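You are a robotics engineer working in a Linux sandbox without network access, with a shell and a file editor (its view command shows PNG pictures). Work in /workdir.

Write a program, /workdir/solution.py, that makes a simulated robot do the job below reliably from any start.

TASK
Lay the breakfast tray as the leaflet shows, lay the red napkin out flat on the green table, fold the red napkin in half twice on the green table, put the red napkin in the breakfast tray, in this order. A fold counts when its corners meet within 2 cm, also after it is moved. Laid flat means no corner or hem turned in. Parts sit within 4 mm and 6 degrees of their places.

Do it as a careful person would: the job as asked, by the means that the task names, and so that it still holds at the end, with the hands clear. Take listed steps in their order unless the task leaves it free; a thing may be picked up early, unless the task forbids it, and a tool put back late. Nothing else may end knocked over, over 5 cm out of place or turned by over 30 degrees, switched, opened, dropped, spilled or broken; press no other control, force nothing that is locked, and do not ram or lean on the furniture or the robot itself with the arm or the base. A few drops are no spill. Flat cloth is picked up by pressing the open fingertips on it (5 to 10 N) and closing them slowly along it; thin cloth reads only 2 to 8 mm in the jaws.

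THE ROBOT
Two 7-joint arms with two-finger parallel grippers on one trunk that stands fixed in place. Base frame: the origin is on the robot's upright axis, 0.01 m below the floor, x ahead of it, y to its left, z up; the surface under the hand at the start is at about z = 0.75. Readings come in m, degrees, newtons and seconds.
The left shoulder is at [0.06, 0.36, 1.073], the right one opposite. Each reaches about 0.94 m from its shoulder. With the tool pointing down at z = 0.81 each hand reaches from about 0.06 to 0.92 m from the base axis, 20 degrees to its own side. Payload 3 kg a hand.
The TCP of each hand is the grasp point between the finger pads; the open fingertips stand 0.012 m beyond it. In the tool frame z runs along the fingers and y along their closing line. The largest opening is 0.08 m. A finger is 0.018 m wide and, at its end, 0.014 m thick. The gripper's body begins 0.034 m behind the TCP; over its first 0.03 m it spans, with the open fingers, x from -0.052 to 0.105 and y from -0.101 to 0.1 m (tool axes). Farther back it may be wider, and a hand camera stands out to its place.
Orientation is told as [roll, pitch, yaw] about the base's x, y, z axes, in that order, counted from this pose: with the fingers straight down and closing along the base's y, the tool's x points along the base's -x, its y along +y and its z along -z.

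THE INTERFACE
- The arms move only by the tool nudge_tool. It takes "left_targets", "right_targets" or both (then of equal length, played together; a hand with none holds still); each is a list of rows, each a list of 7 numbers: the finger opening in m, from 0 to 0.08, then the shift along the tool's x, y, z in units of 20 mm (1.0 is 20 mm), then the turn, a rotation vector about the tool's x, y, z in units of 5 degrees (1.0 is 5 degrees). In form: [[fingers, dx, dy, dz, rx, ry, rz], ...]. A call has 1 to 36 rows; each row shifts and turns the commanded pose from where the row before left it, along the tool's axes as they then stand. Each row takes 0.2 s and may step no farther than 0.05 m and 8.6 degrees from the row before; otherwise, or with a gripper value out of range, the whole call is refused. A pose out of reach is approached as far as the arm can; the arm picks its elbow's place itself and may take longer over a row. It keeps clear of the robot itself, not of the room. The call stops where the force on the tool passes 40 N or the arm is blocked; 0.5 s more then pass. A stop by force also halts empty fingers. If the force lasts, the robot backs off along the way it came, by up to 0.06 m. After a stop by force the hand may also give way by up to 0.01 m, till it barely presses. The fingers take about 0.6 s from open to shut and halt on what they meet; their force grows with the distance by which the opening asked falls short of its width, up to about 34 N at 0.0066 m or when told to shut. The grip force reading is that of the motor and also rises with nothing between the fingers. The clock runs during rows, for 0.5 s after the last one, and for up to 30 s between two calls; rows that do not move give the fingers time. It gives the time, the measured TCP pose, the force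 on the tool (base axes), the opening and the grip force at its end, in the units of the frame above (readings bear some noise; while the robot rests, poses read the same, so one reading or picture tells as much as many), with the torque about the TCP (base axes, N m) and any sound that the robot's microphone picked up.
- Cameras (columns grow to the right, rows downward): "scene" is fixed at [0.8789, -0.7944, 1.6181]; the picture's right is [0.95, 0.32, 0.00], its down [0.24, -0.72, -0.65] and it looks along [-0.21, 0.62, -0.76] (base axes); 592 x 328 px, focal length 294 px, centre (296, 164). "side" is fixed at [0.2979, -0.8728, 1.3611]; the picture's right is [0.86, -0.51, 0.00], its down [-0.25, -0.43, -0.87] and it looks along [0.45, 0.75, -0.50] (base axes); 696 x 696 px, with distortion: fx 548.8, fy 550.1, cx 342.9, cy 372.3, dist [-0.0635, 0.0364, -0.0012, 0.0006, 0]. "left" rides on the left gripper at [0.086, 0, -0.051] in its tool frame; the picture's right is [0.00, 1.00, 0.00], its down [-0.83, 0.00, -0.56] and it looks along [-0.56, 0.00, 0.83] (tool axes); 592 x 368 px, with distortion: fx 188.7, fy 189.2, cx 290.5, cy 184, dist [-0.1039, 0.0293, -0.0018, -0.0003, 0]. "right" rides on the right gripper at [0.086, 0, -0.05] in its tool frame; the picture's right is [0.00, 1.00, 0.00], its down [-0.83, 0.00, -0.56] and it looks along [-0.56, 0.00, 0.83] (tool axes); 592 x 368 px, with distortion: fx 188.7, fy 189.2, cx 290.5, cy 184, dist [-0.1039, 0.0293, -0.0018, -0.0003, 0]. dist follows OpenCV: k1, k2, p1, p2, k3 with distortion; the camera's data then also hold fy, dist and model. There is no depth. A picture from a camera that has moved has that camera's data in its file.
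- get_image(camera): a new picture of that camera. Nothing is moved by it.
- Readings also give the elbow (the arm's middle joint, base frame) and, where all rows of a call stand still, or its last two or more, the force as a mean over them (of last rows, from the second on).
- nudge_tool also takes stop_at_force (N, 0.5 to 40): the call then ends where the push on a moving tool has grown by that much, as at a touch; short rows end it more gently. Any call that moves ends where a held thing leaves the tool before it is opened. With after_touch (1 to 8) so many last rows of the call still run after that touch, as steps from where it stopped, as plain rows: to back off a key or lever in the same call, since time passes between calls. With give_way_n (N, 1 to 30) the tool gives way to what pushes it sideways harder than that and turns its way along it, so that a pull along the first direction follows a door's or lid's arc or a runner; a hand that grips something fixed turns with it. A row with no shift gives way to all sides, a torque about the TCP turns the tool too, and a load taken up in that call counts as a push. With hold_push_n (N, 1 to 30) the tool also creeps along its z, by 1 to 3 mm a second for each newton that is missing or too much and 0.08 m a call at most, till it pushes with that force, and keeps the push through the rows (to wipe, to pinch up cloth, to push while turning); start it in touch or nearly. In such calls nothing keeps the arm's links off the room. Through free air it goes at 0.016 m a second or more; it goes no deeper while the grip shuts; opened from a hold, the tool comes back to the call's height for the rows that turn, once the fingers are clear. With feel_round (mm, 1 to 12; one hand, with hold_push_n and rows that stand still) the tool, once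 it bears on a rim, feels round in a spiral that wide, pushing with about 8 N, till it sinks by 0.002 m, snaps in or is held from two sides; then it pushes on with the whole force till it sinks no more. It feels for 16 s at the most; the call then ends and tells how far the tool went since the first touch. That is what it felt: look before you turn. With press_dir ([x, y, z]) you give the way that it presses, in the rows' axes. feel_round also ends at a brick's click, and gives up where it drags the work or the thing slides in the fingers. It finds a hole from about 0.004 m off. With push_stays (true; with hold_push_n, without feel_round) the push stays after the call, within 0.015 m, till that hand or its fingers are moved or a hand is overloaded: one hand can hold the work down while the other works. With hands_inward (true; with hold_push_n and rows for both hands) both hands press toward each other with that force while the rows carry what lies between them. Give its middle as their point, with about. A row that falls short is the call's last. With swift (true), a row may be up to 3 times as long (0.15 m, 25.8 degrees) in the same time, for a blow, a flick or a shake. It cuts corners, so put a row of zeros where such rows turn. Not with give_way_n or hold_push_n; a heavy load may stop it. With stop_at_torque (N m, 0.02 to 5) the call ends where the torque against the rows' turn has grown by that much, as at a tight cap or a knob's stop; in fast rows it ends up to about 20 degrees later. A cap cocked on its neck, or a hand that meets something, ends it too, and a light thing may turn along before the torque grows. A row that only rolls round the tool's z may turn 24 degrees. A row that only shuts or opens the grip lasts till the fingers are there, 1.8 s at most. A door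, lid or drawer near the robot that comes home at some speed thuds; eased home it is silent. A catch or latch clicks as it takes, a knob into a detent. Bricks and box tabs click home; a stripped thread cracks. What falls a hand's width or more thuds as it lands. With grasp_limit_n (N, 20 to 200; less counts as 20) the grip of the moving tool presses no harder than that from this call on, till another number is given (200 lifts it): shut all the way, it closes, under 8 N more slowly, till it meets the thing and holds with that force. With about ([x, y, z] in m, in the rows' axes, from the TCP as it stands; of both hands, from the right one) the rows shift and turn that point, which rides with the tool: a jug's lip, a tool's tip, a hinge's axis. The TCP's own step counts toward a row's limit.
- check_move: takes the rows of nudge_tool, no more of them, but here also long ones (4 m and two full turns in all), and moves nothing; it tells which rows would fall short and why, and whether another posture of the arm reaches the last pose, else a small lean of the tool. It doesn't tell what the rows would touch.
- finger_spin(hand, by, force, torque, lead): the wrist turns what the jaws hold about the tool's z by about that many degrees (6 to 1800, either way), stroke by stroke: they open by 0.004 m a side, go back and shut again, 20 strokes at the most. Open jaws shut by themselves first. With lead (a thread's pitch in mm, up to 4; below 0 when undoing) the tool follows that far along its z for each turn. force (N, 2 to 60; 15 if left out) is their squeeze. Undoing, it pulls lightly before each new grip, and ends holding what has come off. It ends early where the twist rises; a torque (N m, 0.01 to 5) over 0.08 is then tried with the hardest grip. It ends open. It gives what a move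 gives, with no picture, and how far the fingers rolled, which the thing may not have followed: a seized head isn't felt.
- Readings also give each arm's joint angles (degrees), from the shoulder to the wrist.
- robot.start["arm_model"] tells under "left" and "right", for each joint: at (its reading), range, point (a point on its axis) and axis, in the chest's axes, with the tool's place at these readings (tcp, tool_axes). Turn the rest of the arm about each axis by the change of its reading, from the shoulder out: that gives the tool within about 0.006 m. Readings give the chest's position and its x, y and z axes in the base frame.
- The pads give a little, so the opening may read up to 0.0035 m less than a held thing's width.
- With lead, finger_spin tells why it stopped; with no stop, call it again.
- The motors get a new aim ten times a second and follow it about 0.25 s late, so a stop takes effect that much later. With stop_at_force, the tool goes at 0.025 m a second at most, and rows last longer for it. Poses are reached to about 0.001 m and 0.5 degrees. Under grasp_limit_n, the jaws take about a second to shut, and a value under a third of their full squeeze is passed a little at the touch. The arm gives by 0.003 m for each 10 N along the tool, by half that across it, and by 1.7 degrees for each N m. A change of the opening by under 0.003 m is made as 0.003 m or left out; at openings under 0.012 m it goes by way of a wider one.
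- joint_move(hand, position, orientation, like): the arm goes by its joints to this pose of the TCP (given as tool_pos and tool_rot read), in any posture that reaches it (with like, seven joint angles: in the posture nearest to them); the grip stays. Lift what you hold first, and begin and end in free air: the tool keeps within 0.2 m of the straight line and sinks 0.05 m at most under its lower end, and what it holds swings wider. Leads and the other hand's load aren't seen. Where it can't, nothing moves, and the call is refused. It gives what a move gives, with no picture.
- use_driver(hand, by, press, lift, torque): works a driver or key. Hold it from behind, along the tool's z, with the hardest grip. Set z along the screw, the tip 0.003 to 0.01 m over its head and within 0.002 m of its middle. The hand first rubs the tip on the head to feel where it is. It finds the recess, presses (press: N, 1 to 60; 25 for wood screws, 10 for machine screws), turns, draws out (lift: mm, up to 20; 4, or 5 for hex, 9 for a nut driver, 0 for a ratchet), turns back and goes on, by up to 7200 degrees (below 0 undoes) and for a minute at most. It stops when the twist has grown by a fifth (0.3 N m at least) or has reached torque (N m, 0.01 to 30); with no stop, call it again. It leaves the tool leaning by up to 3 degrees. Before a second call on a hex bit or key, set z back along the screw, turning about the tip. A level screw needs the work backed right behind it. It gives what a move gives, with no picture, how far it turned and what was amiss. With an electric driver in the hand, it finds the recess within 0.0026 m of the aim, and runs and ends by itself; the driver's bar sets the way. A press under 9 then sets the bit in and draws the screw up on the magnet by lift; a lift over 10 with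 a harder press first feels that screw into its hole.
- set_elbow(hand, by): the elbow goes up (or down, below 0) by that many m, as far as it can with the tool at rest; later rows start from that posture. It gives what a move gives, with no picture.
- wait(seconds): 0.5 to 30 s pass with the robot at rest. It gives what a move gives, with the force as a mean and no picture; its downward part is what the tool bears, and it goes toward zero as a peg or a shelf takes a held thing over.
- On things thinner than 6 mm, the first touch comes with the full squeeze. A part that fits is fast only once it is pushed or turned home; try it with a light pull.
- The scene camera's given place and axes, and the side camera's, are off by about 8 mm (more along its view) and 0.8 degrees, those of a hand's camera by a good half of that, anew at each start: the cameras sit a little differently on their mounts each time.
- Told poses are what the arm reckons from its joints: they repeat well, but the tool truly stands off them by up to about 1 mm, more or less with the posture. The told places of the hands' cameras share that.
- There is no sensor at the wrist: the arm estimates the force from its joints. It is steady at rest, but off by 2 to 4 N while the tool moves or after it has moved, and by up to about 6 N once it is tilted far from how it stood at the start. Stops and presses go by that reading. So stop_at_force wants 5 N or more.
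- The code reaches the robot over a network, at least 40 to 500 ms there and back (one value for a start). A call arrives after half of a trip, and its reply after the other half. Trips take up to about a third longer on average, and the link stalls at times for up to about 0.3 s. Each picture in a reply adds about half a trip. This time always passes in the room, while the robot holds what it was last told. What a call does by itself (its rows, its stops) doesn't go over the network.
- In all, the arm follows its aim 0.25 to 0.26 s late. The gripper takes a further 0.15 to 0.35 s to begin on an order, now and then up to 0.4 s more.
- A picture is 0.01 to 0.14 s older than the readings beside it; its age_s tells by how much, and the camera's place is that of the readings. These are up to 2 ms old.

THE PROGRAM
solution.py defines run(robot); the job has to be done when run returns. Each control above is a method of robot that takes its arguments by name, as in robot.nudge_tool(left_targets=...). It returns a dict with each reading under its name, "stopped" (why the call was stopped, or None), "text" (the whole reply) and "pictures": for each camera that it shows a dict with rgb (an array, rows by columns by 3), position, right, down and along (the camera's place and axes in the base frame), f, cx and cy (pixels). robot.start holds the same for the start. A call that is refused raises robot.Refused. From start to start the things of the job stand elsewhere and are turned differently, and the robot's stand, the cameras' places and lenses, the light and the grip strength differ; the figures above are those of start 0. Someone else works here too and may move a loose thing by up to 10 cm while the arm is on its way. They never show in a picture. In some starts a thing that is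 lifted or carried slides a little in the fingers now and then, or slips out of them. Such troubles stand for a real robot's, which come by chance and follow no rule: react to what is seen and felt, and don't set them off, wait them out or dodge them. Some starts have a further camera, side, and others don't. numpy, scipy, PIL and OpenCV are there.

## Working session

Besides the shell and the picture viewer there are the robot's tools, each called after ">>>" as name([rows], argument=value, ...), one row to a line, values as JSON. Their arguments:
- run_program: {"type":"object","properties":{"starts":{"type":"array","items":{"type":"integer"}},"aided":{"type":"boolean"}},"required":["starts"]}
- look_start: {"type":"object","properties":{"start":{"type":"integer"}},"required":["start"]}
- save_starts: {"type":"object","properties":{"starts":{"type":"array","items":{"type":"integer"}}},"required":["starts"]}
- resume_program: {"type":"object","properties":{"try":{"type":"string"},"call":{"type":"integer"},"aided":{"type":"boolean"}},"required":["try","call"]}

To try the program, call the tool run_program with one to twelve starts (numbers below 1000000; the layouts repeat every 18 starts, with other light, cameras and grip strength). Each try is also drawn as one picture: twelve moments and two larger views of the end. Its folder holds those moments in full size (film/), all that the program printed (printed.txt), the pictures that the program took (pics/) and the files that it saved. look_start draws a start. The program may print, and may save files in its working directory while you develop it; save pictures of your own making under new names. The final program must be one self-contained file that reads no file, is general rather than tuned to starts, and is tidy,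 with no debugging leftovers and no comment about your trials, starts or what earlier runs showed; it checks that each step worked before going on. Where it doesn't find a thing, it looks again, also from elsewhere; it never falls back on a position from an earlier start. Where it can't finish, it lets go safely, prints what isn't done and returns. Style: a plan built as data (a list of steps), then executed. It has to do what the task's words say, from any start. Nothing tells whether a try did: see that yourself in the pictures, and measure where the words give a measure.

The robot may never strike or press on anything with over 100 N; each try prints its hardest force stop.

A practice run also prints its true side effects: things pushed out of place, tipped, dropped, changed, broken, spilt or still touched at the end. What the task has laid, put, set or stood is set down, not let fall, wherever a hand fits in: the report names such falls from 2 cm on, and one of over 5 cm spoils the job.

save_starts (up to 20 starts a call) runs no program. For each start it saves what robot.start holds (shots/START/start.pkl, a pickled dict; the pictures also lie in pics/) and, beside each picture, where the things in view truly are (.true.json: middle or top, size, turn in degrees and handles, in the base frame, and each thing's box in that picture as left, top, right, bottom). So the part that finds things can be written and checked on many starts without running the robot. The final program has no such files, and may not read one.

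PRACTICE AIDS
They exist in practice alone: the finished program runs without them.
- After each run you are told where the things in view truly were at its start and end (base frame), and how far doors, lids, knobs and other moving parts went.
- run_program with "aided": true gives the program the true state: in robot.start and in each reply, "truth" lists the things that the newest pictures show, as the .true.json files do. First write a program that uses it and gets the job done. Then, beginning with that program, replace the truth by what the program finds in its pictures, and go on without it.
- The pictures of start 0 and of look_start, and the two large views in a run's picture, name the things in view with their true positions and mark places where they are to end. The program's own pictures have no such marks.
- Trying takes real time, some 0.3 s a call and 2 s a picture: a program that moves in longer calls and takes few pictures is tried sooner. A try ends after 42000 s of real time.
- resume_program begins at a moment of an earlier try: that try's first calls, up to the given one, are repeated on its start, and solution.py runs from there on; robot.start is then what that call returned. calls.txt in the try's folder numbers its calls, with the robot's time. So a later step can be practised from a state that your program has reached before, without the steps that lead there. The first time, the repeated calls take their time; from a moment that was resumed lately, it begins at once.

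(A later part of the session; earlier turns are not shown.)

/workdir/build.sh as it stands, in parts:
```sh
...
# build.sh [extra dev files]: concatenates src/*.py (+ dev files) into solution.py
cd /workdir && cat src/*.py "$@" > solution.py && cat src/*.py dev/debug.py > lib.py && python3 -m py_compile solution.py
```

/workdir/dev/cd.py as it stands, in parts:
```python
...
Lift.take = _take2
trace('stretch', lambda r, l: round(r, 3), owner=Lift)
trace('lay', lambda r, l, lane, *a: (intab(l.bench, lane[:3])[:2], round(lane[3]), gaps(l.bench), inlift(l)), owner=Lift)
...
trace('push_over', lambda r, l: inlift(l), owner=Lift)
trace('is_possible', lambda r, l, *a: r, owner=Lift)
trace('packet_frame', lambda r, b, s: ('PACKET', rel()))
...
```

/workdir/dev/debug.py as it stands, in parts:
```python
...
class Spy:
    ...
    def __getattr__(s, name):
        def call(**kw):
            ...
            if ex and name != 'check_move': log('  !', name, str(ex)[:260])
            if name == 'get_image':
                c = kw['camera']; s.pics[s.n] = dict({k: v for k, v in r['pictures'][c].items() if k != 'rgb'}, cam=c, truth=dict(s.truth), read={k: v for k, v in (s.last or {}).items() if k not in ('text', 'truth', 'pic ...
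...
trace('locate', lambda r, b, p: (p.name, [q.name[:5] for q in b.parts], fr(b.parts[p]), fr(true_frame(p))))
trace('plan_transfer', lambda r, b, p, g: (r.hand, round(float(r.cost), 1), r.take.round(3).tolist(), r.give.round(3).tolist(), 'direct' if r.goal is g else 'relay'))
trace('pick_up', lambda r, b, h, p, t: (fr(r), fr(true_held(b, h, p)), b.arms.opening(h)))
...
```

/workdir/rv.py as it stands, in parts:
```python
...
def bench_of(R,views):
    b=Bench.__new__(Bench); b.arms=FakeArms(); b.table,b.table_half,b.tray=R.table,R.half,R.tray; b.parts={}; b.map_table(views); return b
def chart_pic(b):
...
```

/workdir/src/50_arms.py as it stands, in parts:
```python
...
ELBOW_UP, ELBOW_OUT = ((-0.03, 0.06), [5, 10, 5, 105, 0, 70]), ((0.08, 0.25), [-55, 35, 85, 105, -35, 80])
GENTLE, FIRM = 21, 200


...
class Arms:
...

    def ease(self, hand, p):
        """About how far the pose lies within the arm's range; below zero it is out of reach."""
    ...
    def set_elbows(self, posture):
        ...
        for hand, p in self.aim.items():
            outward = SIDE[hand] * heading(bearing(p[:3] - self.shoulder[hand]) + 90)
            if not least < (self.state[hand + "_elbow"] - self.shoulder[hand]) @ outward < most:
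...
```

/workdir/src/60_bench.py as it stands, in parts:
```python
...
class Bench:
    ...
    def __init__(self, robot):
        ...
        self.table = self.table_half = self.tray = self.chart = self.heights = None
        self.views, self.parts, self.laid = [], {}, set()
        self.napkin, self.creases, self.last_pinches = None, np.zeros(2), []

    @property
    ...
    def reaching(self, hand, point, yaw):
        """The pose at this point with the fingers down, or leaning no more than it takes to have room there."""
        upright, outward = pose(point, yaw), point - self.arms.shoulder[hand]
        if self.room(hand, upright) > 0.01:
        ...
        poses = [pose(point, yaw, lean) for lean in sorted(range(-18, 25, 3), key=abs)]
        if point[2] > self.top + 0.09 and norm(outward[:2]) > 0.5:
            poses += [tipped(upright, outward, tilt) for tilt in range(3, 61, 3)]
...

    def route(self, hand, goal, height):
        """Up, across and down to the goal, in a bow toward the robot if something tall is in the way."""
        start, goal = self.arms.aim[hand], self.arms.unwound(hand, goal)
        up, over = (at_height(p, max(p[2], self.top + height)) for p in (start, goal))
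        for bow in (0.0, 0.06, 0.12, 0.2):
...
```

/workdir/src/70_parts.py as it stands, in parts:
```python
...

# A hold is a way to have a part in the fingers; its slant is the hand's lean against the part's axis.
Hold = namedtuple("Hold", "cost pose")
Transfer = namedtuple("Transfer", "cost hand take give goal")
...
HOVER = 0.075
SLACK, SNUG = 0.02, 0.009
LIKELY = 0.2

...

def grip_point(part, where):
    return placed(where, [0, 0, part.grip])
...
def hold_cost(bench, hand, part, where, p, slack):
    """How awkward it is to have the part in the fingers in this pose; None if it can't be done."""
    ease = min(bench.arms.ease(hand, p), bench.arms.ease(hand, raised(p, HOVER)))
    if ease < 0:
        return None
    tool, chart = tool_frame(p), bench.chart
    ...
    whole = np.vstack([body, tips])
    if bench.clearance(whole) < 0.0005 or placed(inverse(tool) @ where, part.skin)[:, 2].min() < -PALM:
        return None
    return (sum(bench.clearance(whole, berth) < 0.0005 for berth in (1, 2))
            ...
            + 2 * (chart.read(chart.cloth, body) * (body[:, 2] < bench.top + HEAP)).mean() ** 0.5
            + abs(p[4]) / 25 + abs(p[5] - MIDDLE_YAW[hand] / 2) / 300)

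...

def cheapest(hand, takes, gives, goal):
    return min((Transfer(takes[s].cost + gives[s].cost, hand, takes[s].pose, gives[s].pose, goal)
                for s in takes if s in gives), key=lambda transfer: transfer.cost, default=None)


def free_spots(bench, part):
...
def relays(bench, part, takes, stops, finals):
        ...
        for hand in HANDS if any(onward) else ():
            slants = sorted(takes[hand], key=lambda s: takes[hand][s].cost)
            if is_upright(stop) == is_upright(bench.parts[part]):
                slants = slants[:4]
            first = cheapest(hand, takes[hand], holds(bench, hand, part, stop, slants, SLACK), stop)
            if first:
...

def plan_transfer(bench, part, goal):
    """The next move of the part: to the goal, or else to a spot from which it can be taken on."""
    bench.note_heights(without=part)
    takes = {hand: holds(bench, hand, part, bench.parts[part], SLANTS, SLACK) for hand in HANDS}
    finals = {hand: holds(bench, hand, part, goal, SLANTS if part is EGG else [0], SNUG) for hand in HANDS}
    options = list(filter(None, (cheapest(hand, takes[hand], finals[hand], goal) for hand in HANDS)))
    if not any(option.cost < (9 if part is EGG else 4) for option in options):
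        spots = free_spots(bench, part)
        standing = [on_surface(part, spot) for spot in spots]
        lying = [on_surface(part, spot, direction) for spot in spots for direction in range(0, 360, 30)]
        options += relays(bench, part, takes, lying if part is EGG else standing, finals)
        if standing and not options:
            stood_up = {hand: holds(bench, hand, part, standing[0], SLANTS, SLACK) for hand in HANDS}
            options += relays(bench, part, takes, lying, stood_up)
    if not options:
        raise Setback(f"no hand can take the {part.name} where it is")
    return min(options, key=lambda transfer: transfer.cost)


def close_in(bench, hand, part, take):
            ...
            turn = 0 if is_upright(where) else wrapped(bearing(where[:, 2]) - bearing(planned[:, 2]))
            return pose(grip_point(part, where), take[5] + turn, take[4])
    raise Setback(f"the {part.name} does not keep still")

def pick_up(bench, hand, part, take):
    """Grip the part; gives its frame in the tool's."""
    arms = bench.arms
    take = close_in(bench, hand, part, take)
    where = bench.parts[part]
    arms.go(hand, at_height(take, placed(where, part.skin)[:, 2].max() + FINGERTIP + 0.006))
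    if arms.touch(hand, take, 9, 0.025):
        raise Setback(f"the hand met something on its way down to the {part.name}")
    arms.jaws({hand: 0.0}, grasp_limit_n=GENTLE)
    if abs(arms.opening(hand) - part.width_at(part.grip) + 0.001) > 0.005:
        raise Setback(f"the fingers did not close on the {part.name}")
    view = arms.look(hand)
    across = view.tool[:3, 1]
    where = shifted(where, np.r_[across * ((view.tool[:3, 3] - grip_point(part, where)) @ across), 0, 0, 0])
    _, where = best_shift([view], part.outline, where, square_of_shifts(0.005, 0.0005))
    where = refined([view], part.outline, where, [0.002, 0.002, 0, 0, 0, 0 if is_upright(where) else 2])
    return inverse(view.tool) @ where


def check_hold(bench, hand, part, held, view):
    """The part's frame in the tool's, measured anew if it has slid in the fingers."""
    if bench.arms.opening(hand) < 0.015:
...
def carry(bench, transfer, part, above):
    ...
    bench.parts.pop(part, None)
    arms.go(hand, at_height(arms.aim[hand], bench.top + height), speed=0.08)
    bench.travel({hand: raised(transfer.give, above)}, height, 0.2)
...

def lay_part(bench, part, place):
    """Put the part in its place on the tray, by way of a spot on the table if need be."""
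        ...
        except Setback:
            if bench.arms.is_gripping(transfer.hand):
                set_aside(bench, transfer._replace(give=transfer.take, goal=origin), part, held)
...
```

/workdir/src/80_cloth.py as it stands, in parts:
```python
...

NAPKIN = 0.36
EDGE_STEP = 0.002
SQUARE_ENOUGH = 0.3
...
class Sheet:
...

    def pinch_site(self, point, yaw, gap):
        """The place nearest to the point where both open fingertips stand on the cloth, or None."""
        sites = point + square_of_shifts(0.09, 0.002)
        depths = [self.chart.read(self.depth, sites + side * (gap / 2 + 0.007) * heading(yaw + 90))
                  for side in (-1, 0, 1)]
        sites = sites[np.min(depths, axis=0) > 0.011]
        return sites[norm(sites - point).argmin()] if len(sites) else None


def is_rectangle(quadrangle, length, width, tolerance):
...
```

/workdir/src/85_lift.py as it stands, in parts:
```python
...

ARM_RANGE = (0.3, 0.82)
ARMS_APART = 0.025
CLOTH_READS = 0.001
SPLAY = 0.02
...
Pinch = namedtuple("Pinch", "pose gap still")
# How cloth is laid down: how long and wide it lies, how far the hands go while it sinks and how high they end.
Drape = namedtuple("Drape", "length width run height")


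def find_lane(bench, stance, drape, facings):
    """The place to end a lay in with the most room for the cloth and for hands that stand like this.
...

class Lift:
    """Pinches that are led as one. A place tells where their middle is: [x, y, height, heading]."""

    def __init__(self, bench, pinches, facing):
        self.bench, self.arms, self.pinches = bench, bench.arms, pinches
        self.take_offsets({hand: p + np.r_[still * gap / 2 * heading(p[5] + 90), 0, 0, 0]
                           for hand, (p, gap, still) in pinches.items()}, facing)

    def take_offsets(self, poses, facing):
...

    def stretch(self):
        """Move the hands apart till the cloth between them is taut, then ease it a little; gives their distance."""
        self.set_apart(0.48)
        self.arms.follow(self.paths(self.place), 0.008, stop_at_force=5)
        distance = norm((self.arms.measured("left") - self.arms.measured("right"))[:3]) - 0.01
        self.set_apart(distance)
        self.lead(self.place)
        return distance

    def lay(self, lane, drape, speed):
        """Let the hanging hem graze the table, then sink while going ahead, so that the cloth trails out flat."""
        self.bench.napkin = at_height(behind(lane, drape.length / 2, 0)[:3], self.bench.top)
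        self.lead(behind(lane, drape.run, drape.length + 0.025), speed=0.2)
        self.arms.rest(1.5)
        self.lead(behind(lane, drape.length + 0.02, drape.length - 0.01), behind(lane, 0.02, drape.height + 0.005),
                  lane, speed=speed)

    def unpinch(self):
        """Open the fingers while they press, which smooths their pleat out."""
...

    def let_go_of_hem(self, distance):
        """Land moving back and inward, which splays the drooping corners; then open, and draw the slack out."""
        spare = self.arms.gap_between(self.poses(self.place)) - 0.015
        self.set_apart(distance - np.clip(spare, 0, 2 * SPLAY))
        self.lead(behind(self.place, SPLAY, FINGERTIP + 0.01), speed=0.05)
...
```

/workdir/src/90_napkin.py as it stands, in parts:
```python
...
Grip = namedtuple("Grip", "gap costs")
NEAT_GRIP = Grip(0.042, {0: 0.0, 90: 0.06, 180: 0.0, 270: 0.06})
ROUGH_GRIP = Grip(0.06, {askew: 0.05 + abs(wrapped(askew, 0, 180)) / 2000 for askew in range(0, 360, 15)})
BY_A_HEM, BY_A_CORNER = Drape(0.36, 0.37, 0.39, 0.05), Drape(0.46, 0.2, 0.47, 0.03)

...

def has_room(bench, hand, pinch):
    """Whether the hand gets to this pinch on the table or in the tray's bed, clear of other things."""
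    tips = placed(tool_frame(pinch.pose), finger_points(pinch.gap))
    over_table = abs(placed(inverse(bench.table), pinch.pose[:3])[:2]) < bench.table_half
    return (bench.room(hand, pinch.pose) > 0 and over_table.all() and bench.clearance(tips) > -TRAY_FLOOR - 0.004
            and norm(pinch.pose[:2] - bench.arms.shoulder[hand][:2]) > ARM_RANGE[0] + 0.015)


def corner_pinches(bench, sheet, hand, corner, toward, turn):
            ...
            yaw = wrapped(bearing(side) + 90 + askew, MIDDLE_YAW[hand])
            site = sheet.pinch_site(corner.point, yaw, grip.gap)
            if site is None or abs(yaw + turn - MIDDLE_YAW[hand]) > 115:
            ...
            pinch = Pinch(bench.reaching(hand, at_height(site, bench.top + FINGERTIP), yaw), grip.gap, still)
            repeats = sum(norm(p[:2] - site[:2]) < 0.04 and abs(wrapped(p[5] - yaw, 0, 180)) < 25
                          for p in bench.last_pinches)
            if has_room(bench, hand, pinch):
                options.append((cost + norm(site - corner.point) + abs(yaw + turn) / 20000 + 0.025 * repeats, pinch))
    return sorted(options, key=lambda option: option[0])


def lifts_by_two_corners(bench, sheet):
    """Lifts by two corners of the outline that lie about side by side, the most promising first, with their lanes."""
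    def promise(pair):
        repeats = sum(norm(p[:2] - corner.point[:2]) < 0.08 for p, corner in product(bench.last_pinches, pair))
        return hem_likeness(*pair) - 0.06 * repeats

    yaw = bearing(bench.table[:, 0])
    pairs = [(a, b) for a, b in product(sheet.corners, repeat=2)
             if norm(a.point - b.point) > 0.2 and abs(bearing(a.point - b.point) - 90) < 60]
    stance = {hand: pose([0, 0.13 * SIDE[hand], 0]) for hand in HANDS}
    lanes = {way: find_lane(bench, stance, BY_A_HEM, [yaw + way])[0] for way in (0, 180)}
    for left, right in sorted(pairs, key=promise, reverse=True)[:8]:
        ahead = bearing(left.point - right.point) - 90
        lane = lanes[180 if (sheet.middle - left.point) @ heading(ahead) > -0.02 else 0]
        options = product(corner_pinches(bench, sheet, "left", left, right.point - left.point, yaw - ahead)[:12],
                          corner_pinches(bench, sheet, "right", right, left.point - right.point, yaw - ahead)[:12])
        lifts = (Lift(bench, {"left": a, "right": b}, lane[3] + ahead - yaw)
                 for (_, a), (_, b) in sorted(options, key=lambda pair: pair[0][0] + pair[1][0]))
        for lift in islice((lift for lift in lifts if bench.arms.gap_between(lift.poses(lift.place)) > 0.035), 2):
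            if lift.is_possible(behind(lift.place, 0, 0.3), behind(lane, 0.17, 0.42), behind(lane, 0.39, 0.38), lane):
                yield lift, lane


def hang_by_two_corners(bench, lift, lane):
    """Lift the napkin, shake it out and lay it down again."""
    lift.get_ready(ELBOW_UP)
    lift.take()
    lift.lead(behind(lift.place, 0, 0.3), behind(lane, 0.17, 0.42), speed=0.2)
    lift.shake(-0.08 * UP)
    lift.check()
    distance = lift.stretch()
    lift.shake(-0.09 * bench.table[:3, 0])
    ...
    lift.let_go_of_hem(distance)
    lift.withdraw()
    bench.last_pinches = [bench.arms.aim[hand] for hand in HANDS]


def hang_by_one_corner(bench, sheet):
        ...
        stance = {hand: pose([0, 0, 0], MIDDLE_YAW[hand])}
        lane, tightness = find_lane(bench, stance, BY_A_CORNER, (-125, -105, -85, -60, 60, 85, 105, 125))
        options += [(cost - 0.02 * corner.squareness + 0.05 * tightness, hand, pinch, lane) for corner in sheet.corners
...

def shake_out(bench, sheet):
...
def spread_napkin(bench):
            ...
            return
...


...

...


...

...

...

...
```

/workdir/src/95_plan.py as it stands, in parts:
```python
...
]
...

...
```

```bash
cd /workdir && rm -rf src_old4 && cp -r src src_old4 && cat > /tmp/e1.py <<'EOF'
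from ed import *
A='src/50_arms.py'; B='src/60_bench.py'; P='src/70_parts.py'; C='src/80_cloth.py'; L='src/85_lift.py'; N='src/90_napkin.py'; Z='src/95_plan.py'
# ---- arms
sub(A,"GENTLE, FIRM = 21, 200\n","SQUEEZE = 21\n")
fn(A,'.is_gripping','''
    def shut(self, hand):
        """Shut the fingers gently; gives the width of what is between them."""
        self.jaws({hand: 0.0}, grasp_limit_n=SQUEEZE)
        return self.opening(hand)
''')
sub(A,'''    def ease(self, hand, p):''','''    def outward(self, hand, p):
        """The level line from the shoulder to this point or pose."""
        return at_height(p[:3] - self.shoulder[hand], 0)

    def ease(self, hand, p):''')
sub(A,"heading(bearing(p[:3] - self.shoulder[hand]) + 90)","heading(bearing(self.outward(hand, p)) + 90)")
# ---- bench
sub(B,"""        self.views, self.parts, self.laid = [], {}, set()
        self.napkin, self.creases, self.last_pinches = None, np.zeros(2), []
""","""        self.views, self.parts, self.laid, self.tried = [], {}, set(), []
        self.napkin, self.creases = None, np.zeros(2)
""")
sub(B,"upright, outward = pose(point, yaw), point - self.arms.shoulder[hand]","upright, outward = pose(point, yaw), self.arms.outward(hand, point)")
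sub(B,"norm(outward[:2]) > 0.5","norm(outward) > 0.5")
sub(B,'''    def route(self, hand, goal, height):''','''    def times_tried(self, p):
        """How often fingers have stood about like this of late, to no avail."""
        return sum(norm(q[:2] - p[:2]) < 0.025 and abs(wrapped(q[5] - p[5], 0, 180)) < 25 for q in self.tried)

    def aloft(self, hand, p, height):
        """The pose raised to at least this height, and moved in or out as far as the arm needs there."""
        up, outward = at_height(p, max(p[2], self.top + height)), np.r_[unit(self.arms.outward(hand, p)), 0, 0, 0]
        return max((up + by * outward for by in (0, 0.02, -0.02, 0.04, -0.04)),
                   key=lambda q: min(self.arms.ease(hand, q), 0.005))

    def route(self, hand, goal, height):''')
sub(B,"up, over = (at_height(p, max(p[2], self.top + height)) for p in (start, goal))","up, over = (self.aloft(hand, p, height) for p in (start, goal))")
# ---- parts
sub(P,'''# A hold is a way to have a part in the fingers; its slant is the hand's lean against the part's axis.
Hold''','''# A grasp is a way to have a part in the fingers: the hand's lean against the part's axis,
# where along that axis the fingers grip, and how far short of it they stay.
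Grasp = namedtuple("Grasp", "slant along short")
Hold''')
sub(P,"SLACK, SNUG = 0.02, 0.009\n","SLACK, SNUG, SHALLOW = 0.02, 0.009, 0.009\n")
fn(P,'grip_point','''
def grasps(part, slants=SLANTS, makeshifts=False):
    """Grasps near the part's top; the makeshifts, for a part that lies badly, are near its foot or shallow."""
    grips = product((part.grip, -part.grip), (0, SHALLOW)) if makeshifts else [(part.grip, 0)]
    return [Grasp(slant, *grip) for grip, slant in product(grips, slants)]
''')
fn(P,'locate','''
def note_parts(bench, found):
    """Take up the parts just found. Any other one counts as still there unless its place is bare or taken."""
    for part, where in list(bench.parts.items()):
        taken = any(norm(its_frame[:2, 3] - where[:2, 3]) < 0.03 for its_frame in found.values())
        if part not in bench.laid and (taken or bench.chart.read(bench.chart.bare, where[:3, 3])):
            del bench.parts[part]
    bench.parts.update(found)


def locate(bench, part):
    """Find the part: from further standpoints, lying down and on the tray if need be."""
    loose = [p for p in PARTS if p not in bench.laid]
    for standpoints, least in zip(STANDPOINTS, (0.29, 0.25, LIKELY)):
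        bench.survey(standpoints)
        for anywhere in (False, True):
            found = find_parts(bench.views, places_to_search(bench, anywhere), loose, least, anywhere)
            note_parts(bench, found)
            if part in found and (anywhere or len(found) == len(loose)):
                return
    raise Setback(f"the {part.name} is nowhere to be seen")


def is_covered(bench, part):
    """Whether the napkin hides some of the part from every side."""
    colours = [view.colours(placed(bench.parts[part], 0.8 * part.skin)) for view in bench.views]
    return min((c["red"].mean() for c in colours if c["seen"].mean() > 0.9), default=0) > 0.02
''')
sub(P,"+ abs(p[4]) / 25 + abs(p[5] - MIDDLE_YAW[hand] / 2) / 300)","+ abs(p[4]) / 25 + abs(p[5] - MIDDLE_YAW[hand] / 2) / 300 + 2 * bench.times_tried(p))")
fn(P,'holds','''
def holds(bench, hand, part, where, choice, slack):
    """For each grasp of the choice, the best pose in which the hand fits round the part in this frame."""
    if is_upright(where):
        sides = [(yaw, 0.0) for yaw in bearing(bench.tray[:, 0]) + np.arange(0, 360, 15)]
    else:
        sides = [(bearing(where[:, 2]), part.lying[0]), (bearing(where[:, 2]) + 180, -part.lying[0])]
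    best = {}
    for (yaw, tilt), grasp in product(sides, choice):
        if -50 <= grasp.slant + tilt <= 65:
            p = bench.arms.unwound(hand, pose(placed(where, grasp.along * UP), yaw, grasp.slant + tilt))
            p[:3] = placed(tool_frame(p), -grasp.short * UP)
            cost = hold_cost(bench, hand, part, where, p, slack) + 2 * (grasp.along < 0) + 3 * (grasp.short > 0)
            if cost < (best[grasp].cost if grasp in best else np.inf):
                best[grasp] = Hold(cost, p)
    return best
''')
s=open(P).read()
s=s.replace("in this pose; None if it can't be done.","in this pose; infinite if it can't be done.").replace("    if ease < 0:\n        return None","    if ease < 0:\n        return np.inf").replace("< -PALM:\n        return None","< -PALM:\n        return np.inf")
open(P,'w').write(s)
fn(P,'cheapest','''
def cheapest(hand, takes, gives, goal):
    return min((Transfer(takes[grasp].cost + gives[grasp].cost, hand, takes[grasp].pose, gives[grasp].pose, goal)
                for grasp in takes if grasp in gives), key=lambda transfer: transfer.cost, default=None)
''')
sub(P,'''            slants = sorted(takes[hand], key=lambda s: takes[hand][s].cost)
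            if is_upright(stop) == is_upright(bench.parts[part]):
                slants = slants[:4]
            first = cheapest(hand, takes[hand], holds(bench, hand, part, stop, slants, SLACK), stop)''','''            choice = sorted(takes[hand], key=lambda grasp: takes[hand][grasp].cost)
            if is_upright(stop) == is_upright(bench.parts[part]):
                choice = choice[:4]
            first = cheapest(hand, takes[hand], holds(bench, hand, part, stop, choice, SLACK), stop)''')
fn(P,'plan_transfer','''
def plan_transfer(bench, part, goal):
    """The next move of the part: to the goal, else to a spot from which it can be taken on; or None."""
    bench.note_heights(without=part)
    where = bench.parts[part]
    takes, finals = ({hand: holds(bench, hand, part, *wanted) for hand in HANDS}
                     for wanted in ((where, grasps(part, makeshifts=not is_upright(where)), SLACK),
                                    (goal, grasps(part, SLANTS if part is EGG else [0]), SNUG)))
    options = list(filter(None, (cheapest(hand, takes[hand], finals[hand], goal) for hand in HANDS)))
    if any(takes.values()) and not any(option.cost < (9 if part is EGG else 4) for option in options):
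        spots = free_spots(bench, part)
        standing = [on_surface(part, spot) for spot in spots]
        lying = [on_surface(part, spot, direction) for spot in spots for direction in range(0, 360, 30)]
        options += relays(bench, part, takes, lying if part is EGG else standing, finals)
        if standing and not options:
            stood_up = {hand: holds(bench, hand, part, standing[0], grasps(part), SLACK) for hand in HANDS}
            options += relays(bench, part, takes, lying, stood_up)
    return min(options, key=lambda transfer: transfer.cost, default=None)
''')
sub(P,"            return pose(grip_point(part, where), take[5] + turn, take[4])","            return carried(take, level_frame(where[:3, 3], turn) @ level_frame(-planned[:3, 3]))")
fn(P,'pick_up','''
def pick_up(bench, hand, part, take):
    """Grip the part; gives its frame in the tool's."""
    arms = bench.arms
    bench.tried.append(take)
    take = close_in(bench, hand, part, take)
    where = bench.parts[part]
    along = placed(inverse(where), take[:3])[2]
    arms.go(hand, at_height(take, placed(where, part.skin)[:, 2].max() + FINGERTIP + 0.006))
    if arms.touch(hand, take, 9, 0.025):
        raise Setback(f"the hand met something on its way down to the {part.name}")
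    if abs(arms.shut(hand) - part.width_at(along) + 0.001) > 0.005:
        raise Setback(f"the fingers did not close on the {part.name}")
    bench.tried = []
    view = arms.look(hand)
    across = view.tool[:3, 1]
    where = shifted(where, np.r_[across * ((view.tool[:3, 3] - placed(where, along * UP)) @ across), 0, 0, 0])
    _, where = best_shift([view], part.outline, where, square_of_shifts(0.005, 0.0005))
    where = refined([view], part.outline, where, [0.002, 0.002, 0, 0, 0, 0 if is_upright(where) else 2])
    return inverse(view.tool) @ where
''')
sub(P,"arms.go(hand, at_height(arms.aim[hand], bench.top + height), speed=0.08)","arms.go(hand, bench.aloft(hand, arms.aim[hand], height), speed=0.08)")
fn(P,'lay_part','''
def make_room(bench, part):
    """Set the nearest loose neighbour of the part aside."""
    distances = {p: norm(where[:3, 3] - bench.parts[part][:3, 3]) for p, where in bench.parts.items()}
    for neighbour in sorted(set(bench.parts) - bench.laid - {part}, key=distances.get):
        for spot in free_spots(bench, neighbour)[:3] if distances[neighbour] < 0.16 else ():
            transfer = plan_transfer(bench, neighbour, on_surface(neighbour, spot, 0 if neighbour is EGG else None))
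            if transfer:
                return set_aside(bench, transfer, neighbour, pick_up(bench, transfer.hand, neighbour, transfer.take))
    raise Setback(f"no hand can take the {part.name} where it is")


def lay_part(bench, part, place):
    """Put the part in its place on the tray, by way of a spot on the table if need be."""
    locate(bench, part)
    if is_covered(bench, part):
        uncover(bench, part)
        locate(bench, part)
    for _ in range(6):
        origin, goal = bench.parts[part], seat(bench, part, place)
        transfer = plan_transfer(bench, part, goal)
        if not transfer:
            make_room(bench, part)
            continue
        held = pick_up(bench, transfer.hand, part, transfer.take)
        try:
            if transfer.goal is not goal:
                set_aside(bench, transfer, part, held)
                continue
            insert(bench, transfer, part, held, place)
            bench.parts[part] = seen_in_seat(bench, part, place, transfer.hand)
        except Setback:
            bench.arms.rest(1.5)
            if bench.arms.shut(transfer.hand) > 0.015:
                set_aside(bench, transfer._replace(give=transfer.take, goal=origin), part, held)
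            raise
        if angle_between(bench.parts[part][:3, 2], UP) < 4:
            return bench.laid.add(part)
    raise Setback(f"the {part.name} does not sit straight")
''')
# ---- cloth
sub(C,"NAPKIN = 0.36\n","NAPKIN = 0.364\n")
fn(C,'.pinch_site','''
    def pinch_site(self, point, yaw, gap):
        """The place nearest to the point where both open fingertips stand on the cloth, or None."""
        sites = point + square_of_shifts(0.09, 0.002)
        footprint = box((-0.011, 0.011), (-gap / 2 - 0.013, gap / 2 + 0.013), (0, 0), 0.05)[::2]
        depths = self.chart.read(self.depth, sites[:, None] + placed(level_frame([0, 0, 0], yaw), footprint))
        sites = sites[depths.min(axis=1) > 0.003]
        return sites[norm(sites - point).argmin()] if len(sites) else None
''')
sub(Z,"arms.follow({hand: [at_height(arms.aim[hand], max(arms.aim[hand][2], bench.top + OVER_THINGS))] for hand in HANDS}, 0.1)","arms.follow({hand: [bench.aloft(hand, arms.aim[hand], OVER_THINGS)] for hand in HANDS}, 0.1)")
EOF
python3 /tmp/e1.py 2>&1 | tail -3 || true; cd /workdir && PYTHONPATH=. python3 /tmp/e1.py 2>&1 | tail -3; diff -rq src src_old4
```

```text
    s=open(f).read(); assert s.count(a)==1,(f,a,s.count(a)); open(f,'w').write(s.replace(a,b))
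                             ^^^^^^^^^^^^^
AssertionError: ('src/50_arms.py', 'GENTLE, FIRM = 21, 200\n', 0)
Files src/50_arms.py and src_old4/50_arms.py differ
Files src/60_bench.py and src_old4/60_bench.py differ
Files src/70_parts.py and src_old4/70_parts.py differ
Files src/80_cloth.py and src_old4/80_cloth.py differ
Files src/95_plan.py and src_old4/95_plan.py differ
```

```bash
cd /workdir && cat > /tmp/e2.py <<'EOF'
from ed import *
L='src/85_lift.py'; N='src/90_napkin.py'; Z='src/95_plan.py'
sub(L,"""ARM_RANGE = (0.3, 0.82)
ARMS_APART = 0.025
""","""# How far from its shoulder a hand works: at all, high over the table, and smoothly enough to press on it.
NEAREST, HIGH_RANGE, PRESS_RANGE = 0.32, (0.27, 0.88), (0.35, 0.83)
ARMS_APART = 0.018
""")
sub(L,'''# How cloth is laid down: how long and wide it lies, how far the hands go while it sinks and how high they end.
Drape = namedtuple("Drape", "length width run height")
''','''# How cloth is laid down: how long and wide it lies, how far the hands go while it sinks, how high they end,
# and how they are to stand about its middle when they take it next.
Drape = namedtuple("Drape", "length width run height next_stance")


def face_to_face(distance, yaw):
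    """The stance of two hands that face each other, the left one with this yaw."""
    return {hand: pose(-side * distance / 2 * heading(yaw), yaw + 90 - 90 * side) for hand, side in SIDE.items()}
''')
fn(L,'find_lane','''
def find_lanes(bench, stance, drape, facings):
    """Places to end a lay in, each after how tight it is there for the cloth and for hands that stand like this.

    The roomiest come first; above a tightness of 1, something hardly fits.
    """
    chart = bench.chart
    bench.note_heights()
    things, tall_things = (-chart.depth_in(bench.heights[0] > height) for height in (0.003, 0.03))
    loose_things = -chart.depth_in((bench.fixed > 0) & (chart.distance_to(bench.on_tray | bench.tall) > 0.03))
    ends = chart.points[::3, ::3].reshape(-1, 1, 3)
    lanes = []
    for facing in facings:
        lane, forward = level_frame([0, 0, 0], facing), level_frame([0, 0, 0], wrapped(facing, 0, 180))
        across = (-drape.width / 2, drape.width / 2)
        lying, swept = (ends + placed(lane, box((0.015 - length, 0.015), across, (0, 0), 0.03)[::2])
                        for length in (drape.length, drape.run + 0.03))
        margins = [1.5 * (bench.table_half - 0.025 - abs(placed(inverse(bench.table), lying)[..., :2])).min(axis=1),
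                   chart.read(things, lying, 1) - 0.01, chart.read(loose_things, swept, 1) - 0.025,
                   chart.read(tall_things, swept, 1) + 0.02]
        stations = [(stance, 0, PRESS_RANGE, 0.02), (stance, drape.run, HIGH_RANGE, 0.08),
                    (drape.next_stance, drape.length / 2 - 0.015, PRESS_RANGE, 0.01)]
        for (poses, back, (near, far), leeway), hand in product(stations, HANDS):
            if hand in poses:
                tool, moved = forward @ tool_frame(poses[hand]), ends - back * heading(facing)
                stretch = norm((moved + tool[:3, 3] - bench.arms.shoulder[hand])[..., :2])
                margins += [stretch - near, 1.5 * (far - stretch),
                            chart.read(tall_things, moved + placed(tool, HAND_BODY[::7]), 1) + leeway]
        tightness = sum(np.exp(-margin.min(axis=1) / 0.015) for margin in margins)
        tightness += 6 * (ends[:, 0, 1] - drape.length / 2 * lane[1, 0]) ** 2
        for _ in range(3):
            end = ends[tightness.argmin(), 0]
            lanes.append((tightness.min(), np.r_[end[:2], drape.height, facing]))
            tightness[norm(ends[:, 0] - end) < 0.025] = np.inf
    return sorted(lanes, key=lambda option: option[0])
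''')
sub(L,'''

class Lift:''','''

def descent(lane, drape):
    """The places that the hands pass as they lay cloth down in this lane."""
    return [behind(lane, drape.run, drape.length + 0.025), behind(lane, drape.length + 0.02, drape.length - 0.01),
            behind(lane, 0.02, drape.height + 0.005), lane]


class Lift:''')
fn(L,'.take_offsets','')
sub(L,'''        self.take_offsets({hand: p + np.r_[still * gap / 2 * heading(p[5] + 90), 0, 0, 0]
                           for hand, (p, gap, still) in pinches.items()}, facing)
''','''        poses = {hand: p + np.r_[still * gap / 2 * heading(p[5] + 90), 0, 0, 0]
                 for hand, (p, gap, still) in pinches.items()}
        middle = np.mean([p[:3] for p in poses.values()], axis=0)
        self.place = np.r_[middle - UP * bench.top, facing]
        self.offsets = {hand: carried(p, inverse(level_frame(middle, facing))) for hand, p in poses.items()}
        self.way_in = {hand: [raised(pinch.pose, 0.1), pinch.pose] for hand, pinch in pinches.items()}
''')
fn(L,'.is_possible','''
    def fits(self, *places):
        """Whether the hands stay within reach and the arms clear of each other on the way through these places."""
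        paths = self.paths(*places)
        passed = [dict(zip(paths, poses)) for poses in zip(*paths.values())]
        return (all(self.arms.ease(hand, p) > -0.008 for poses in passed for hand, p in poses.items())
                and all(len(poses) == 1 or self.arms.gap_between(poses) > ARMS_APART for poses in passed))

    def can_pass(self, *places):
        """Whether the robot, too, finds that way possible from the posture that it has now."""
        return self.fits(*places) and self.arms.can_follow({hand: self.way_in[hand] + path
                                                            for hand, path in self.paths(*places).items()})
''')
fn(L,'.take','''
    def take(self, push=PINCH_PUSH):
        """Press the open fingertips on the cloth, close them slowly along it and make sure that they hold it."""
        bench, arms = self.bench, self.arms
        earlier, bench.tried = bench.tried, bench.tried + [pinch.pose for pinch in self.pinches.values()]
        self.approach()
        arms.jaws(dict.fromkeys(self.pinches, 0.0), 12, 7,
                  {hand: still * gap / 2 for hand, (_, gap, still) in self.pinches.items()},
                  hold_push_n=push, grasp_limit_n=SQUEEZE)
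        arms.follow({hand: [raised(arms.aim[hand], 0.008)] for hand in self.pinches}, 0.02)
        missed = [pinch.pose for hand, pinch in self.pinches.items()
                  if not CLOTH_READS < arms.opening(hand) < pinch.gap / 2]
        bench.tried, self.way_in = earlier + missed, {hand: [] for hand in self.pinches}
        if missed:
            self.unpinch()
            self.withdraw()
            raise Setback("the fingers did not catch the napkin")
''')
fn(L,'.set_apart','''
    def span(self):
        return norm((self.offsets["left"] - self.offsets["right"])[:2])

    def set_apart(self, span):
        for p in self.offsets.values():
            p[:2] = 0, np.sign(p[1]) * span / 2
''')
fn(L,'.stretch','''
    def stretch(self):
        """Move the hands apart till the cloth between them is taut, then ease it a little."""
        least = self.span()
        self.set_apart(max(least, 0.4))
        self.arms.follow(self.paths(self.place), 0.008, stop_at_force=5)
        self.set_apart(max(least, norm((self.arms.measured("left") - self.arms.measured("right"))[:3]) - 0.012))
        self.lead(self.place)
''')
fn(L,'.lay','''
    def lay(self, lane, drape, speed):
        """Let the hanging hem graze the table, then sink while going ahead, so that the cloth trails out flat."""
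        start, *onward = descent(lane, drape)
        self.bench.napkin = at_height(behind(lane, drape.length / 2, 0)[:3], self.bench.top)
        self.lead(start, speed=0.2)
        self.arms.rest(1.5)
        self.lead(*onward, speed=speed)
''')
sub(L,"def let_go_of_hem(self, distance):","def let_go_of_hem(self):")
sub(L,"self.set_apart(distance - np.clip(spare, 0, 2 * SPLAY))","self.set_apart(self.span() - np.clip(spare, 0, 2 * SPLAY))")

# ---- napkin
sub(N,"NEAT_GRIP = Grip(0.042, {0: 0.0, 90: 0.06, 180: 0.0, 270: 0.06})","NEAT_GRIP = Grip(0.048, {0: 0.0, 90: 0.08, 180: 0.0, 270: 0.08})")
sub(N,"BY_A_HEM, BY_A_CORNER = Drape(0.36, 0.37, 0.39, 0.05), Drape(0.46, 0.2, 0.47, 0.03)","""BY_A_HEM = Drape(0.36, 0.37, 0.39, 0.05, face_to_face(0.33, -90))
BY_A_DIAGONAL = Drape(0.29, 0.48, 0.32, 0.05, {})
BY_A_CORNER = Drape(0.46, 0.2, 0.47, 0.03, {})
SHAKING_HEIGHT = 0.42""")
fn(N,'has_room','''
def has_room(bench, hand, pinch):
    """Whether the hand gets to this pinch on the table or in the tray's bed, clear of other things."""
    tips = placed(tool_frame(pinch.pose), finger_points(pinch.gap))
    over_table = abs(placed(inverse(bench.table), tips)[:, :2]) < bench.table_half - 0.002
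    return (bench.room(hand, pinch.pose) > 0 and over_table.all() and bench.clearance(tips) > -TRAY_FLOOR - 0.004
            and norm(bench.arms.outward(hand, pinch.pose)) > NEAREST)
''')
sub(N,'''            repeats = sum(norm(p[:2] - site[:2]) < 0.04 and abs(wrapped(p[5] - yaw, 0, 180)) < 25
                          for p in bench.last_pinches)
            if has_room(bench, hand, pinch):
                options.append((cost + norm(site - corner.point) + abs(yaw + turn) / 20000 + 0.025 * repeats, pinch))
''','''            cost += norm(site - corner.point) + abs(yaw + turn) / 20000 + 0.025 * bench.times_tried(pinch.pose)
            if has_room(bench, hand, pinch):
                options.append((cost + max(PRESS_RANGE[0] + 0.02 - norm(bench.arms.outward(hand, site)), 0), pinch))
''')
fn(N,'lifts_by_two_corners','''
def lifts_by_two_corners(bench, sheet):
    """Lifts by two corners of the outline that lie about side by side, the most promising first.

    With each come its lane and whether the corners lie a whole hem apart.
    """
    def promise(pair):
        repeats = sum(norm(p[:2] - corner.point[:2]) < 0.08 for p, corner in product(bench.tried, pair))
        return hem_likeness(*pair) - 0.06 * repeats

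    yaw = bearing(bench.table[:, 0])
    pairs = [(a, b) for a, b in product(sheet.corners, repeat=2)
             if norm(a.point - b.point) > 0.2 and abs(bearing(a.point - b.point) - 90) < 60]
    stance = {hand: pose([0, 0.12 * SIDE[hand], 0]) for hand in HANDS}
    lanes = {way: find_lanes(bench, stance, BY_A_HEM, [yaw + way])[0][1] for way in (0, 180)}
    for left, right in sorted(pairs, key=promise, reverse=True)[:8]:
        ahead = bearing(left.point - right.point) - 90
        lane = lanes[180 if (sheet.middle - left.point) @ heading(ahead) > -0.02 else 0]
        options = product(corner_pinches(bench, sheet, "left", left, right.point - left.point, yaw - ahead)[:12],
                          corner_pinches(bench, sheet, "right", right, left.point - right.point, yaw - ahead)[:12])
        lifts = (Lift(bench, {"left": a, "right": b}, lane[3] + ahead - yaw)
                 for (_, a), (_, b) in sorted(options, key=lambda pair: pair[0][0] + pair[1][0]))
        for lift in islice((lift for lift in lifts if lift.fits(lift.place)), 2):
            if lift.fits(*way_up(lift, lane), *descent(lane, BY_A_HEM)):
                yield lift, lane, hem_likeness(left, right) > 0.6 and norm(left.point - right.point) > NAPKIN - 0.015


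def way_up(lift, lane):
    return behind(lift.place, 0, 0.3), behind(lane, 0.17, SHAKING_HEIGHT)
''')
fn(N,'hang_by_two_corners','''
def hang_by_two_corners(bench, lift, lane, taut):
    """Lift the napkin, shake it out and lay it down again."""
    lift.take()
    lift.lead(*way_up(lift, lane), speed=0.2)
    lift.shake(-0.08 * UP)
    lift.check()
    if not taut:
        lift.stretch()
    lift.shake(-0.09 * bench.table[:3, 0])
    drape = BY_A_HEM if lift.span() < NAPKIN - 0.03 else BY_A_DIAGONAL
    lanes = (option for _, option in find_lanes(bench, lift.stance(), drape, [lane[3]]))
    lane = next((option for option in lanes if lift.can_pass(*descent(option, drape))), lane)
    lift.lay(behind(lane, SPLAY, drape.height), drape._replace(run=drape.run - SPLAY), 0.15)
    lift.let_go_of_hem()
    lift.withdraw()
    bench.tried = list(bench.arms.aim.values())
''')
sub(N,"lane, tightness = find_lane(bench, stance, BY_A_CORNER, (-125, -105, -85, -60, 60, 85, 105, 125))","tightness, lane = find_lanes(bench, stance, BY_A_CORNER, (-125, -105, -85, -60, 60, 85, 105, 125))[0]")
sub(N,"    lift.withdraw()\n    bench.last_pinches = []\n","    lift.withdraw()\n    bench.tried = []\n")
fn(N,'shake_out','''
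def uncover(bench, part):
    """Lift the napkin off the part and lay it back toward its own middle."""
    sheet, hidden = Sheet(bench, bench.views), at_height(bench.parts[part][:3, 3], bench.top)
    away = unit(sheet.middle - hidden)
    beside = [Corner(hidden + distance * away, [away], 0) for distance in (0.06, 0.08, 0.1, 0.12)]
    bench.note_heights()
    options = [(cost + norm(spot.point - hidden), hand, pinch) for spot, hand in product(beside, HANDS)
               for cost, pinch in corner_pinches(bench, sheet, hand, spot, away, 0)]
    if options:
        _, hand, pinch = min(options, key=lambda option: option[0])
        lift = Lift(bench, {hand: pinch._replace(still=0)}, bearing(away))
        lift.get_ready(ELBOW_UP)
        lift.take()
        lift.lead(behind(lift.place, 0, 0.12), behind(lift.place, -0.08, 0.12), behind(lift.place, -0.12, 0.05),
                  speed=0.06)
        lift.push_over()


def shake_out(bench, sheet):
    for lift, lane, taut in islice(lifts_by_two_corners(bench, sheet), 5):
        lift.get_ready(ELBOW_UP)
        if lift.can_pass(*way_up(lift, lane), *descent(lane, BY_A_HEM)):
            return hang_by_two_corners(bench, lift, lane, taut)
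    hang_by_one_corner(bench, sheet)
''')
sub(N,"if is_flat(bench, sheet) and lift_to_fold(bench, sheet, FIRST_FOLD):","if is_flat(bench, sheet) and any(lifts_to_fold(bench, sheet, FIRST_FOLD)):")
sub(N,'''Fold = namedtuple("Fold", "width gap push squeeze drape facings")
FIRST_FOLD = Fold(NAPKIN, 0.05, PINCH_PUSH, FIRM, Drape(0.185, 0.37, 0.25, 0.028), (-45, 135))
SECOND_FOLD = Fold(NAPKIN / 2, 0.06, PINCH_PUSH, GENTLE, Drape(0.185, 0.26, 0.31, 0.028), (0, 180))
''','''# The half that comes to lie below needs a little more cloth: that is the fold's allowance.
Fold = namedtuple("Fold", "width gap push allowance drape facings")
FIRST_FOLD = Fold(NAPKIN, 0.055, PINCH_PUSH, 0.006, Drape(0.185, 0.37, 0.25, 0.028, face_to_face(0.15, 0)), (-45, 135))
SECOND_FOLD = Fold(NAPKIN / 2, OPEN, RESTING_PUSH, 0.012, Drape(0.185, 0.26, 0.31, 0.028, {"right": pose([0, 0, 0], 60)}),
                   (0, 180))
''')
fn(N,'lift_to_fold','''
def lifts_to_fold(bench, sheet, fold):
    """Lifts by both ends of the line that the fold is to lie on, with their lanes; the roomiest first."""
    yaw, doubled = bearing(bench.table[:, 0]), fold.width < NAPKIN
    quadrangle = sheet.quadrangle(wrapped(bench.creases[0] + 90, yaw, 180) if doubled else yaw)
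    if not is_rectangle(quadrangle, NAPKIN, fold.width, 0.02):
        return
    ends = dict(zip(HANDS, quadrangle.corners.reshape(2, 2, 3).mean(axis=1)))
    ahead = bearing(ends["left"] - ends["right"]) - 90
    poses = {}
    for hand in HANDS:
        inward = unit(ends[other(hand)] - ends[hand])
        inset = CREASE_INSET if doubled and inward @ heading(bench.creases[0]) < 0 else HEM_INSET
        inset += np.median((sheet.edge[norm(sheet.edge - ends[hand]) < 0.05] - ends[hand]) @ inward)
        poses[hand] = pose(at_height(ends[hand] + inset * inward, bench.top + FINGERTIP), bearing(inward))

    def lift_toward(facing):
        back = level_frame(-fold.allowance / 2 * heading(facing))
        return Lift(bench, {hand: Pinch(carried(p, back), fold.gap, 0) for hand, p in poses.items()}, facing)

    for _, lane in find_lanes(bench, lift_toward(ahead).stance(), fold.drape, yaw + np.array(fold.facings)):
        lift = lift_toward(ahead + lane[3] - wrapped(lane[3], yaw, 180))
        if (all(has_room(bench, hand, pinch) for hand, pinch in lift.pinches.items())
                and lift.fits(behind(lift.place, 0, FOLDING_HEIGHT), *descent(lane, fold.drape))):
            yield lift, lane
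''')
sub(N,"HEM_INSET, CREASE_INSET = 0.018, 0.011\n","HEM_INSET, CREASE_INSET = 0.018, 0.011\nFOLDING_HEIGHT = 0.21\n")
fn(N,'fold_napkin','''
def fold_napkin(bench, fold):
    """Raise the napkin by its middle line, so that the halves come together, and lay it down doubled."""
    sheet = look_at_napkin(bench)
    for lift, _ in islice(lifts_to_fold(bench, sheet, fold), 1):
        lift.get_ready(ELBOW_OUT)
        sheet = lift.look_closely(sheet)
    for lift, lane in lifts_to_fold(bench, sheet, fold):
        if lift.can_pass(behind(lift.place, 0, FOLDING_HEIGHT), *descent(lane, fold.drape)):
            break
    else:
        shake_out(bench, look_at_napkin(bench))
        raise Undone("the napkin does not lie ready for this fold")
    lift.take(fold.push)
    check_halves(bench, lift)
    bench.creases = lane[3] + np.r_[0, bench.creases[0] - lift.place[3]]
    lift.lead(behind(lift.place, 0, FOLDING_HEIGHT))
    lift.lay(lane, fold.drape, 0.08)
    lift.check()
    lift.push_over()
    bench.tried = list(bench.arms.aim.values())
    if not is_rectangle(look_at_napkin(bench).quadrangle(lane[3]), NAPKIN / 2, fold.width, 0.02):
        raise Undone("the fold is askew")
''')
sub(N,"lift.take(RESTING_PUSH, GENTLE)","lift.take(RESTING_PUSH)")
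sub(N,'''    lift.lead(behind(lift.place, 0, 0.04), behind(end, 0.1, 0.04), end, speed=0.05)
''','''    left = norm((end - lift.place)[:2])
    lift.lead(behind(lift.place, 0, 0.04), behind(end, 0.8 * left, 0.065), behind(end, 0.45 * left, 0.065),
              behind(end, 0.15 * left, 0.045), end, speed=0.05)
''')
fn(N,'put_napkin_in_tray','''
def by_the_bed(bench, inward=0.0, aside=0.0, turn=0.0):
    """A frame near the middle of the tray's bed; its x points the way that the napkin comes in."""
    return bench.tray @ level_frame([TRAY_BED[0], 0, 0], -90) @ level_frame([inward, aside, 0], turn)


def put_napkin_in_tray(bench):
    """Slide the folded napkin up to the tray, draw it in tip first and turn it square, so that no layer hangs free."""
    packet = packet_frame(bench, look_at_napkin(bench))
    progress = (inverse(by_the_bed(bench)) @ packet)[0, 3]
    if progress < -TRAY_HALF[1] - NAPKIN / 4:
        waiting = by_the_bed(bench, -TRAY_HALF[1] - 0.04 - PACKET_REACH, -0.01)
        slide_packet(bench, packet, waiting)
        packet = waiting
    if progress < -0.04:
        draw_over_rim(bench, look_at_packet(bench, packet), by_the_bed(bench, -0.01, -0.01))
    bench.survey(STANDPOINTS[0][:1])
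    bed = by_the_bed(bench)
    packet = packet_frame(bench, look_at_packet(bench, bed))
    slide_packet(bench, packet, by_the_bed(bench, turn=45))
    if abs(placed(inverse(bed), look_at_packet(bench, bed).edge)[:, :2]).max() > TRAY_BED_HALF + 0.005:
        raise Undone("the napkin does not lie within the tray")
''')
sub(N,'''def look_at_packet(bench, middle):
    """Look straight down on the folded napkin with the right hand's camera."""
    yaw = bearing(bench.tray[:, 0]) + 45
''','''def look_at_packet(bench, expected):
    """Look straight down on the folded napkin with the right hand's camera."""
    middle, yaw = expected[:3, 3], bearing(bench.tray[:, 0]) + 45
''')
sub(Z,"spread_napkin, (), 30)","spread_napkin, (), 60)")
sub(Z,"(SECOND_FOLD,), 12)","(SECOND_FOLD,), 16)")
sub(Z,"put_napkin_in_tray, (), 8)","put_napkin_in_tray, (), 12)")
# ---- dev
D='dev/cd.py'; s=open(D).read().replace('last_pinches','tried').replace("trace('stretch', lambda r, l: round(r, 3), owner=Lift)","trace('stretch', lambda r, l: round(l.span(), 3), owner=Lift)").replace("trace('is_possible', lambda r, l, *a: r, owner=Lift)","""_cf = Arms.can_follow
def _cf2(a, paths):
    r = _cf(a, paths)
    if not r: log('CANNOT', getattr(Spy.me, 'checked', '')[:330].replace('\\n', ' '))
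    return r
Arms.can_follow = _cf2""")
open(D,'w').write(s)
sub('dev/debug.py',"            if name == 'get_image':","            if name == 'check_move': s.checked = r['text']\n            if name == 'get_image':")
sub('dev/debug.py',"trace('plan_transfer', lambda r, b, p, g: (r.hand,","trace('uncover', lambda r, b, p: p.name)\ntrace('make_room', lambda r, b, p: p.name)\ntrace('plan_transfer', lambda r, b, p, g: r and (r.hand,")
sub('rv.py',"b.parts={}; b.map_table","b.parts={}; b.tried=[]; b.laid=set(); b.creases=np.zeros(2); b.map_table")
EOF
python3 /tmp/e2.py && grep -n "last_pinches\|GENTLE\|FIRM\|ARM_RANGE\|grip_point\|is_gripping\|find_lane(" src/* ; ./build.sh dev/debug.py dev/cd.py dev/r3.py && time OMP_NUM_THREADS=1 python3 mock.py
```

```text
[161 0s] PRINT put the napkin in the tray: again
[299 0s] PRINT put the napkin in the tray: again
[302 0s] PRINT not done: lay the napkin out flat
[302 0s] PRINT not done: fold the napkin in half
[302 0s] PRINT not done: fold the napkin in half again
[302 0s] PRINT not done: put the napkin in the tray
[302 0s] END real 36
real	0m36.669s
user	0m32.990s
sys	0m2.340s
```

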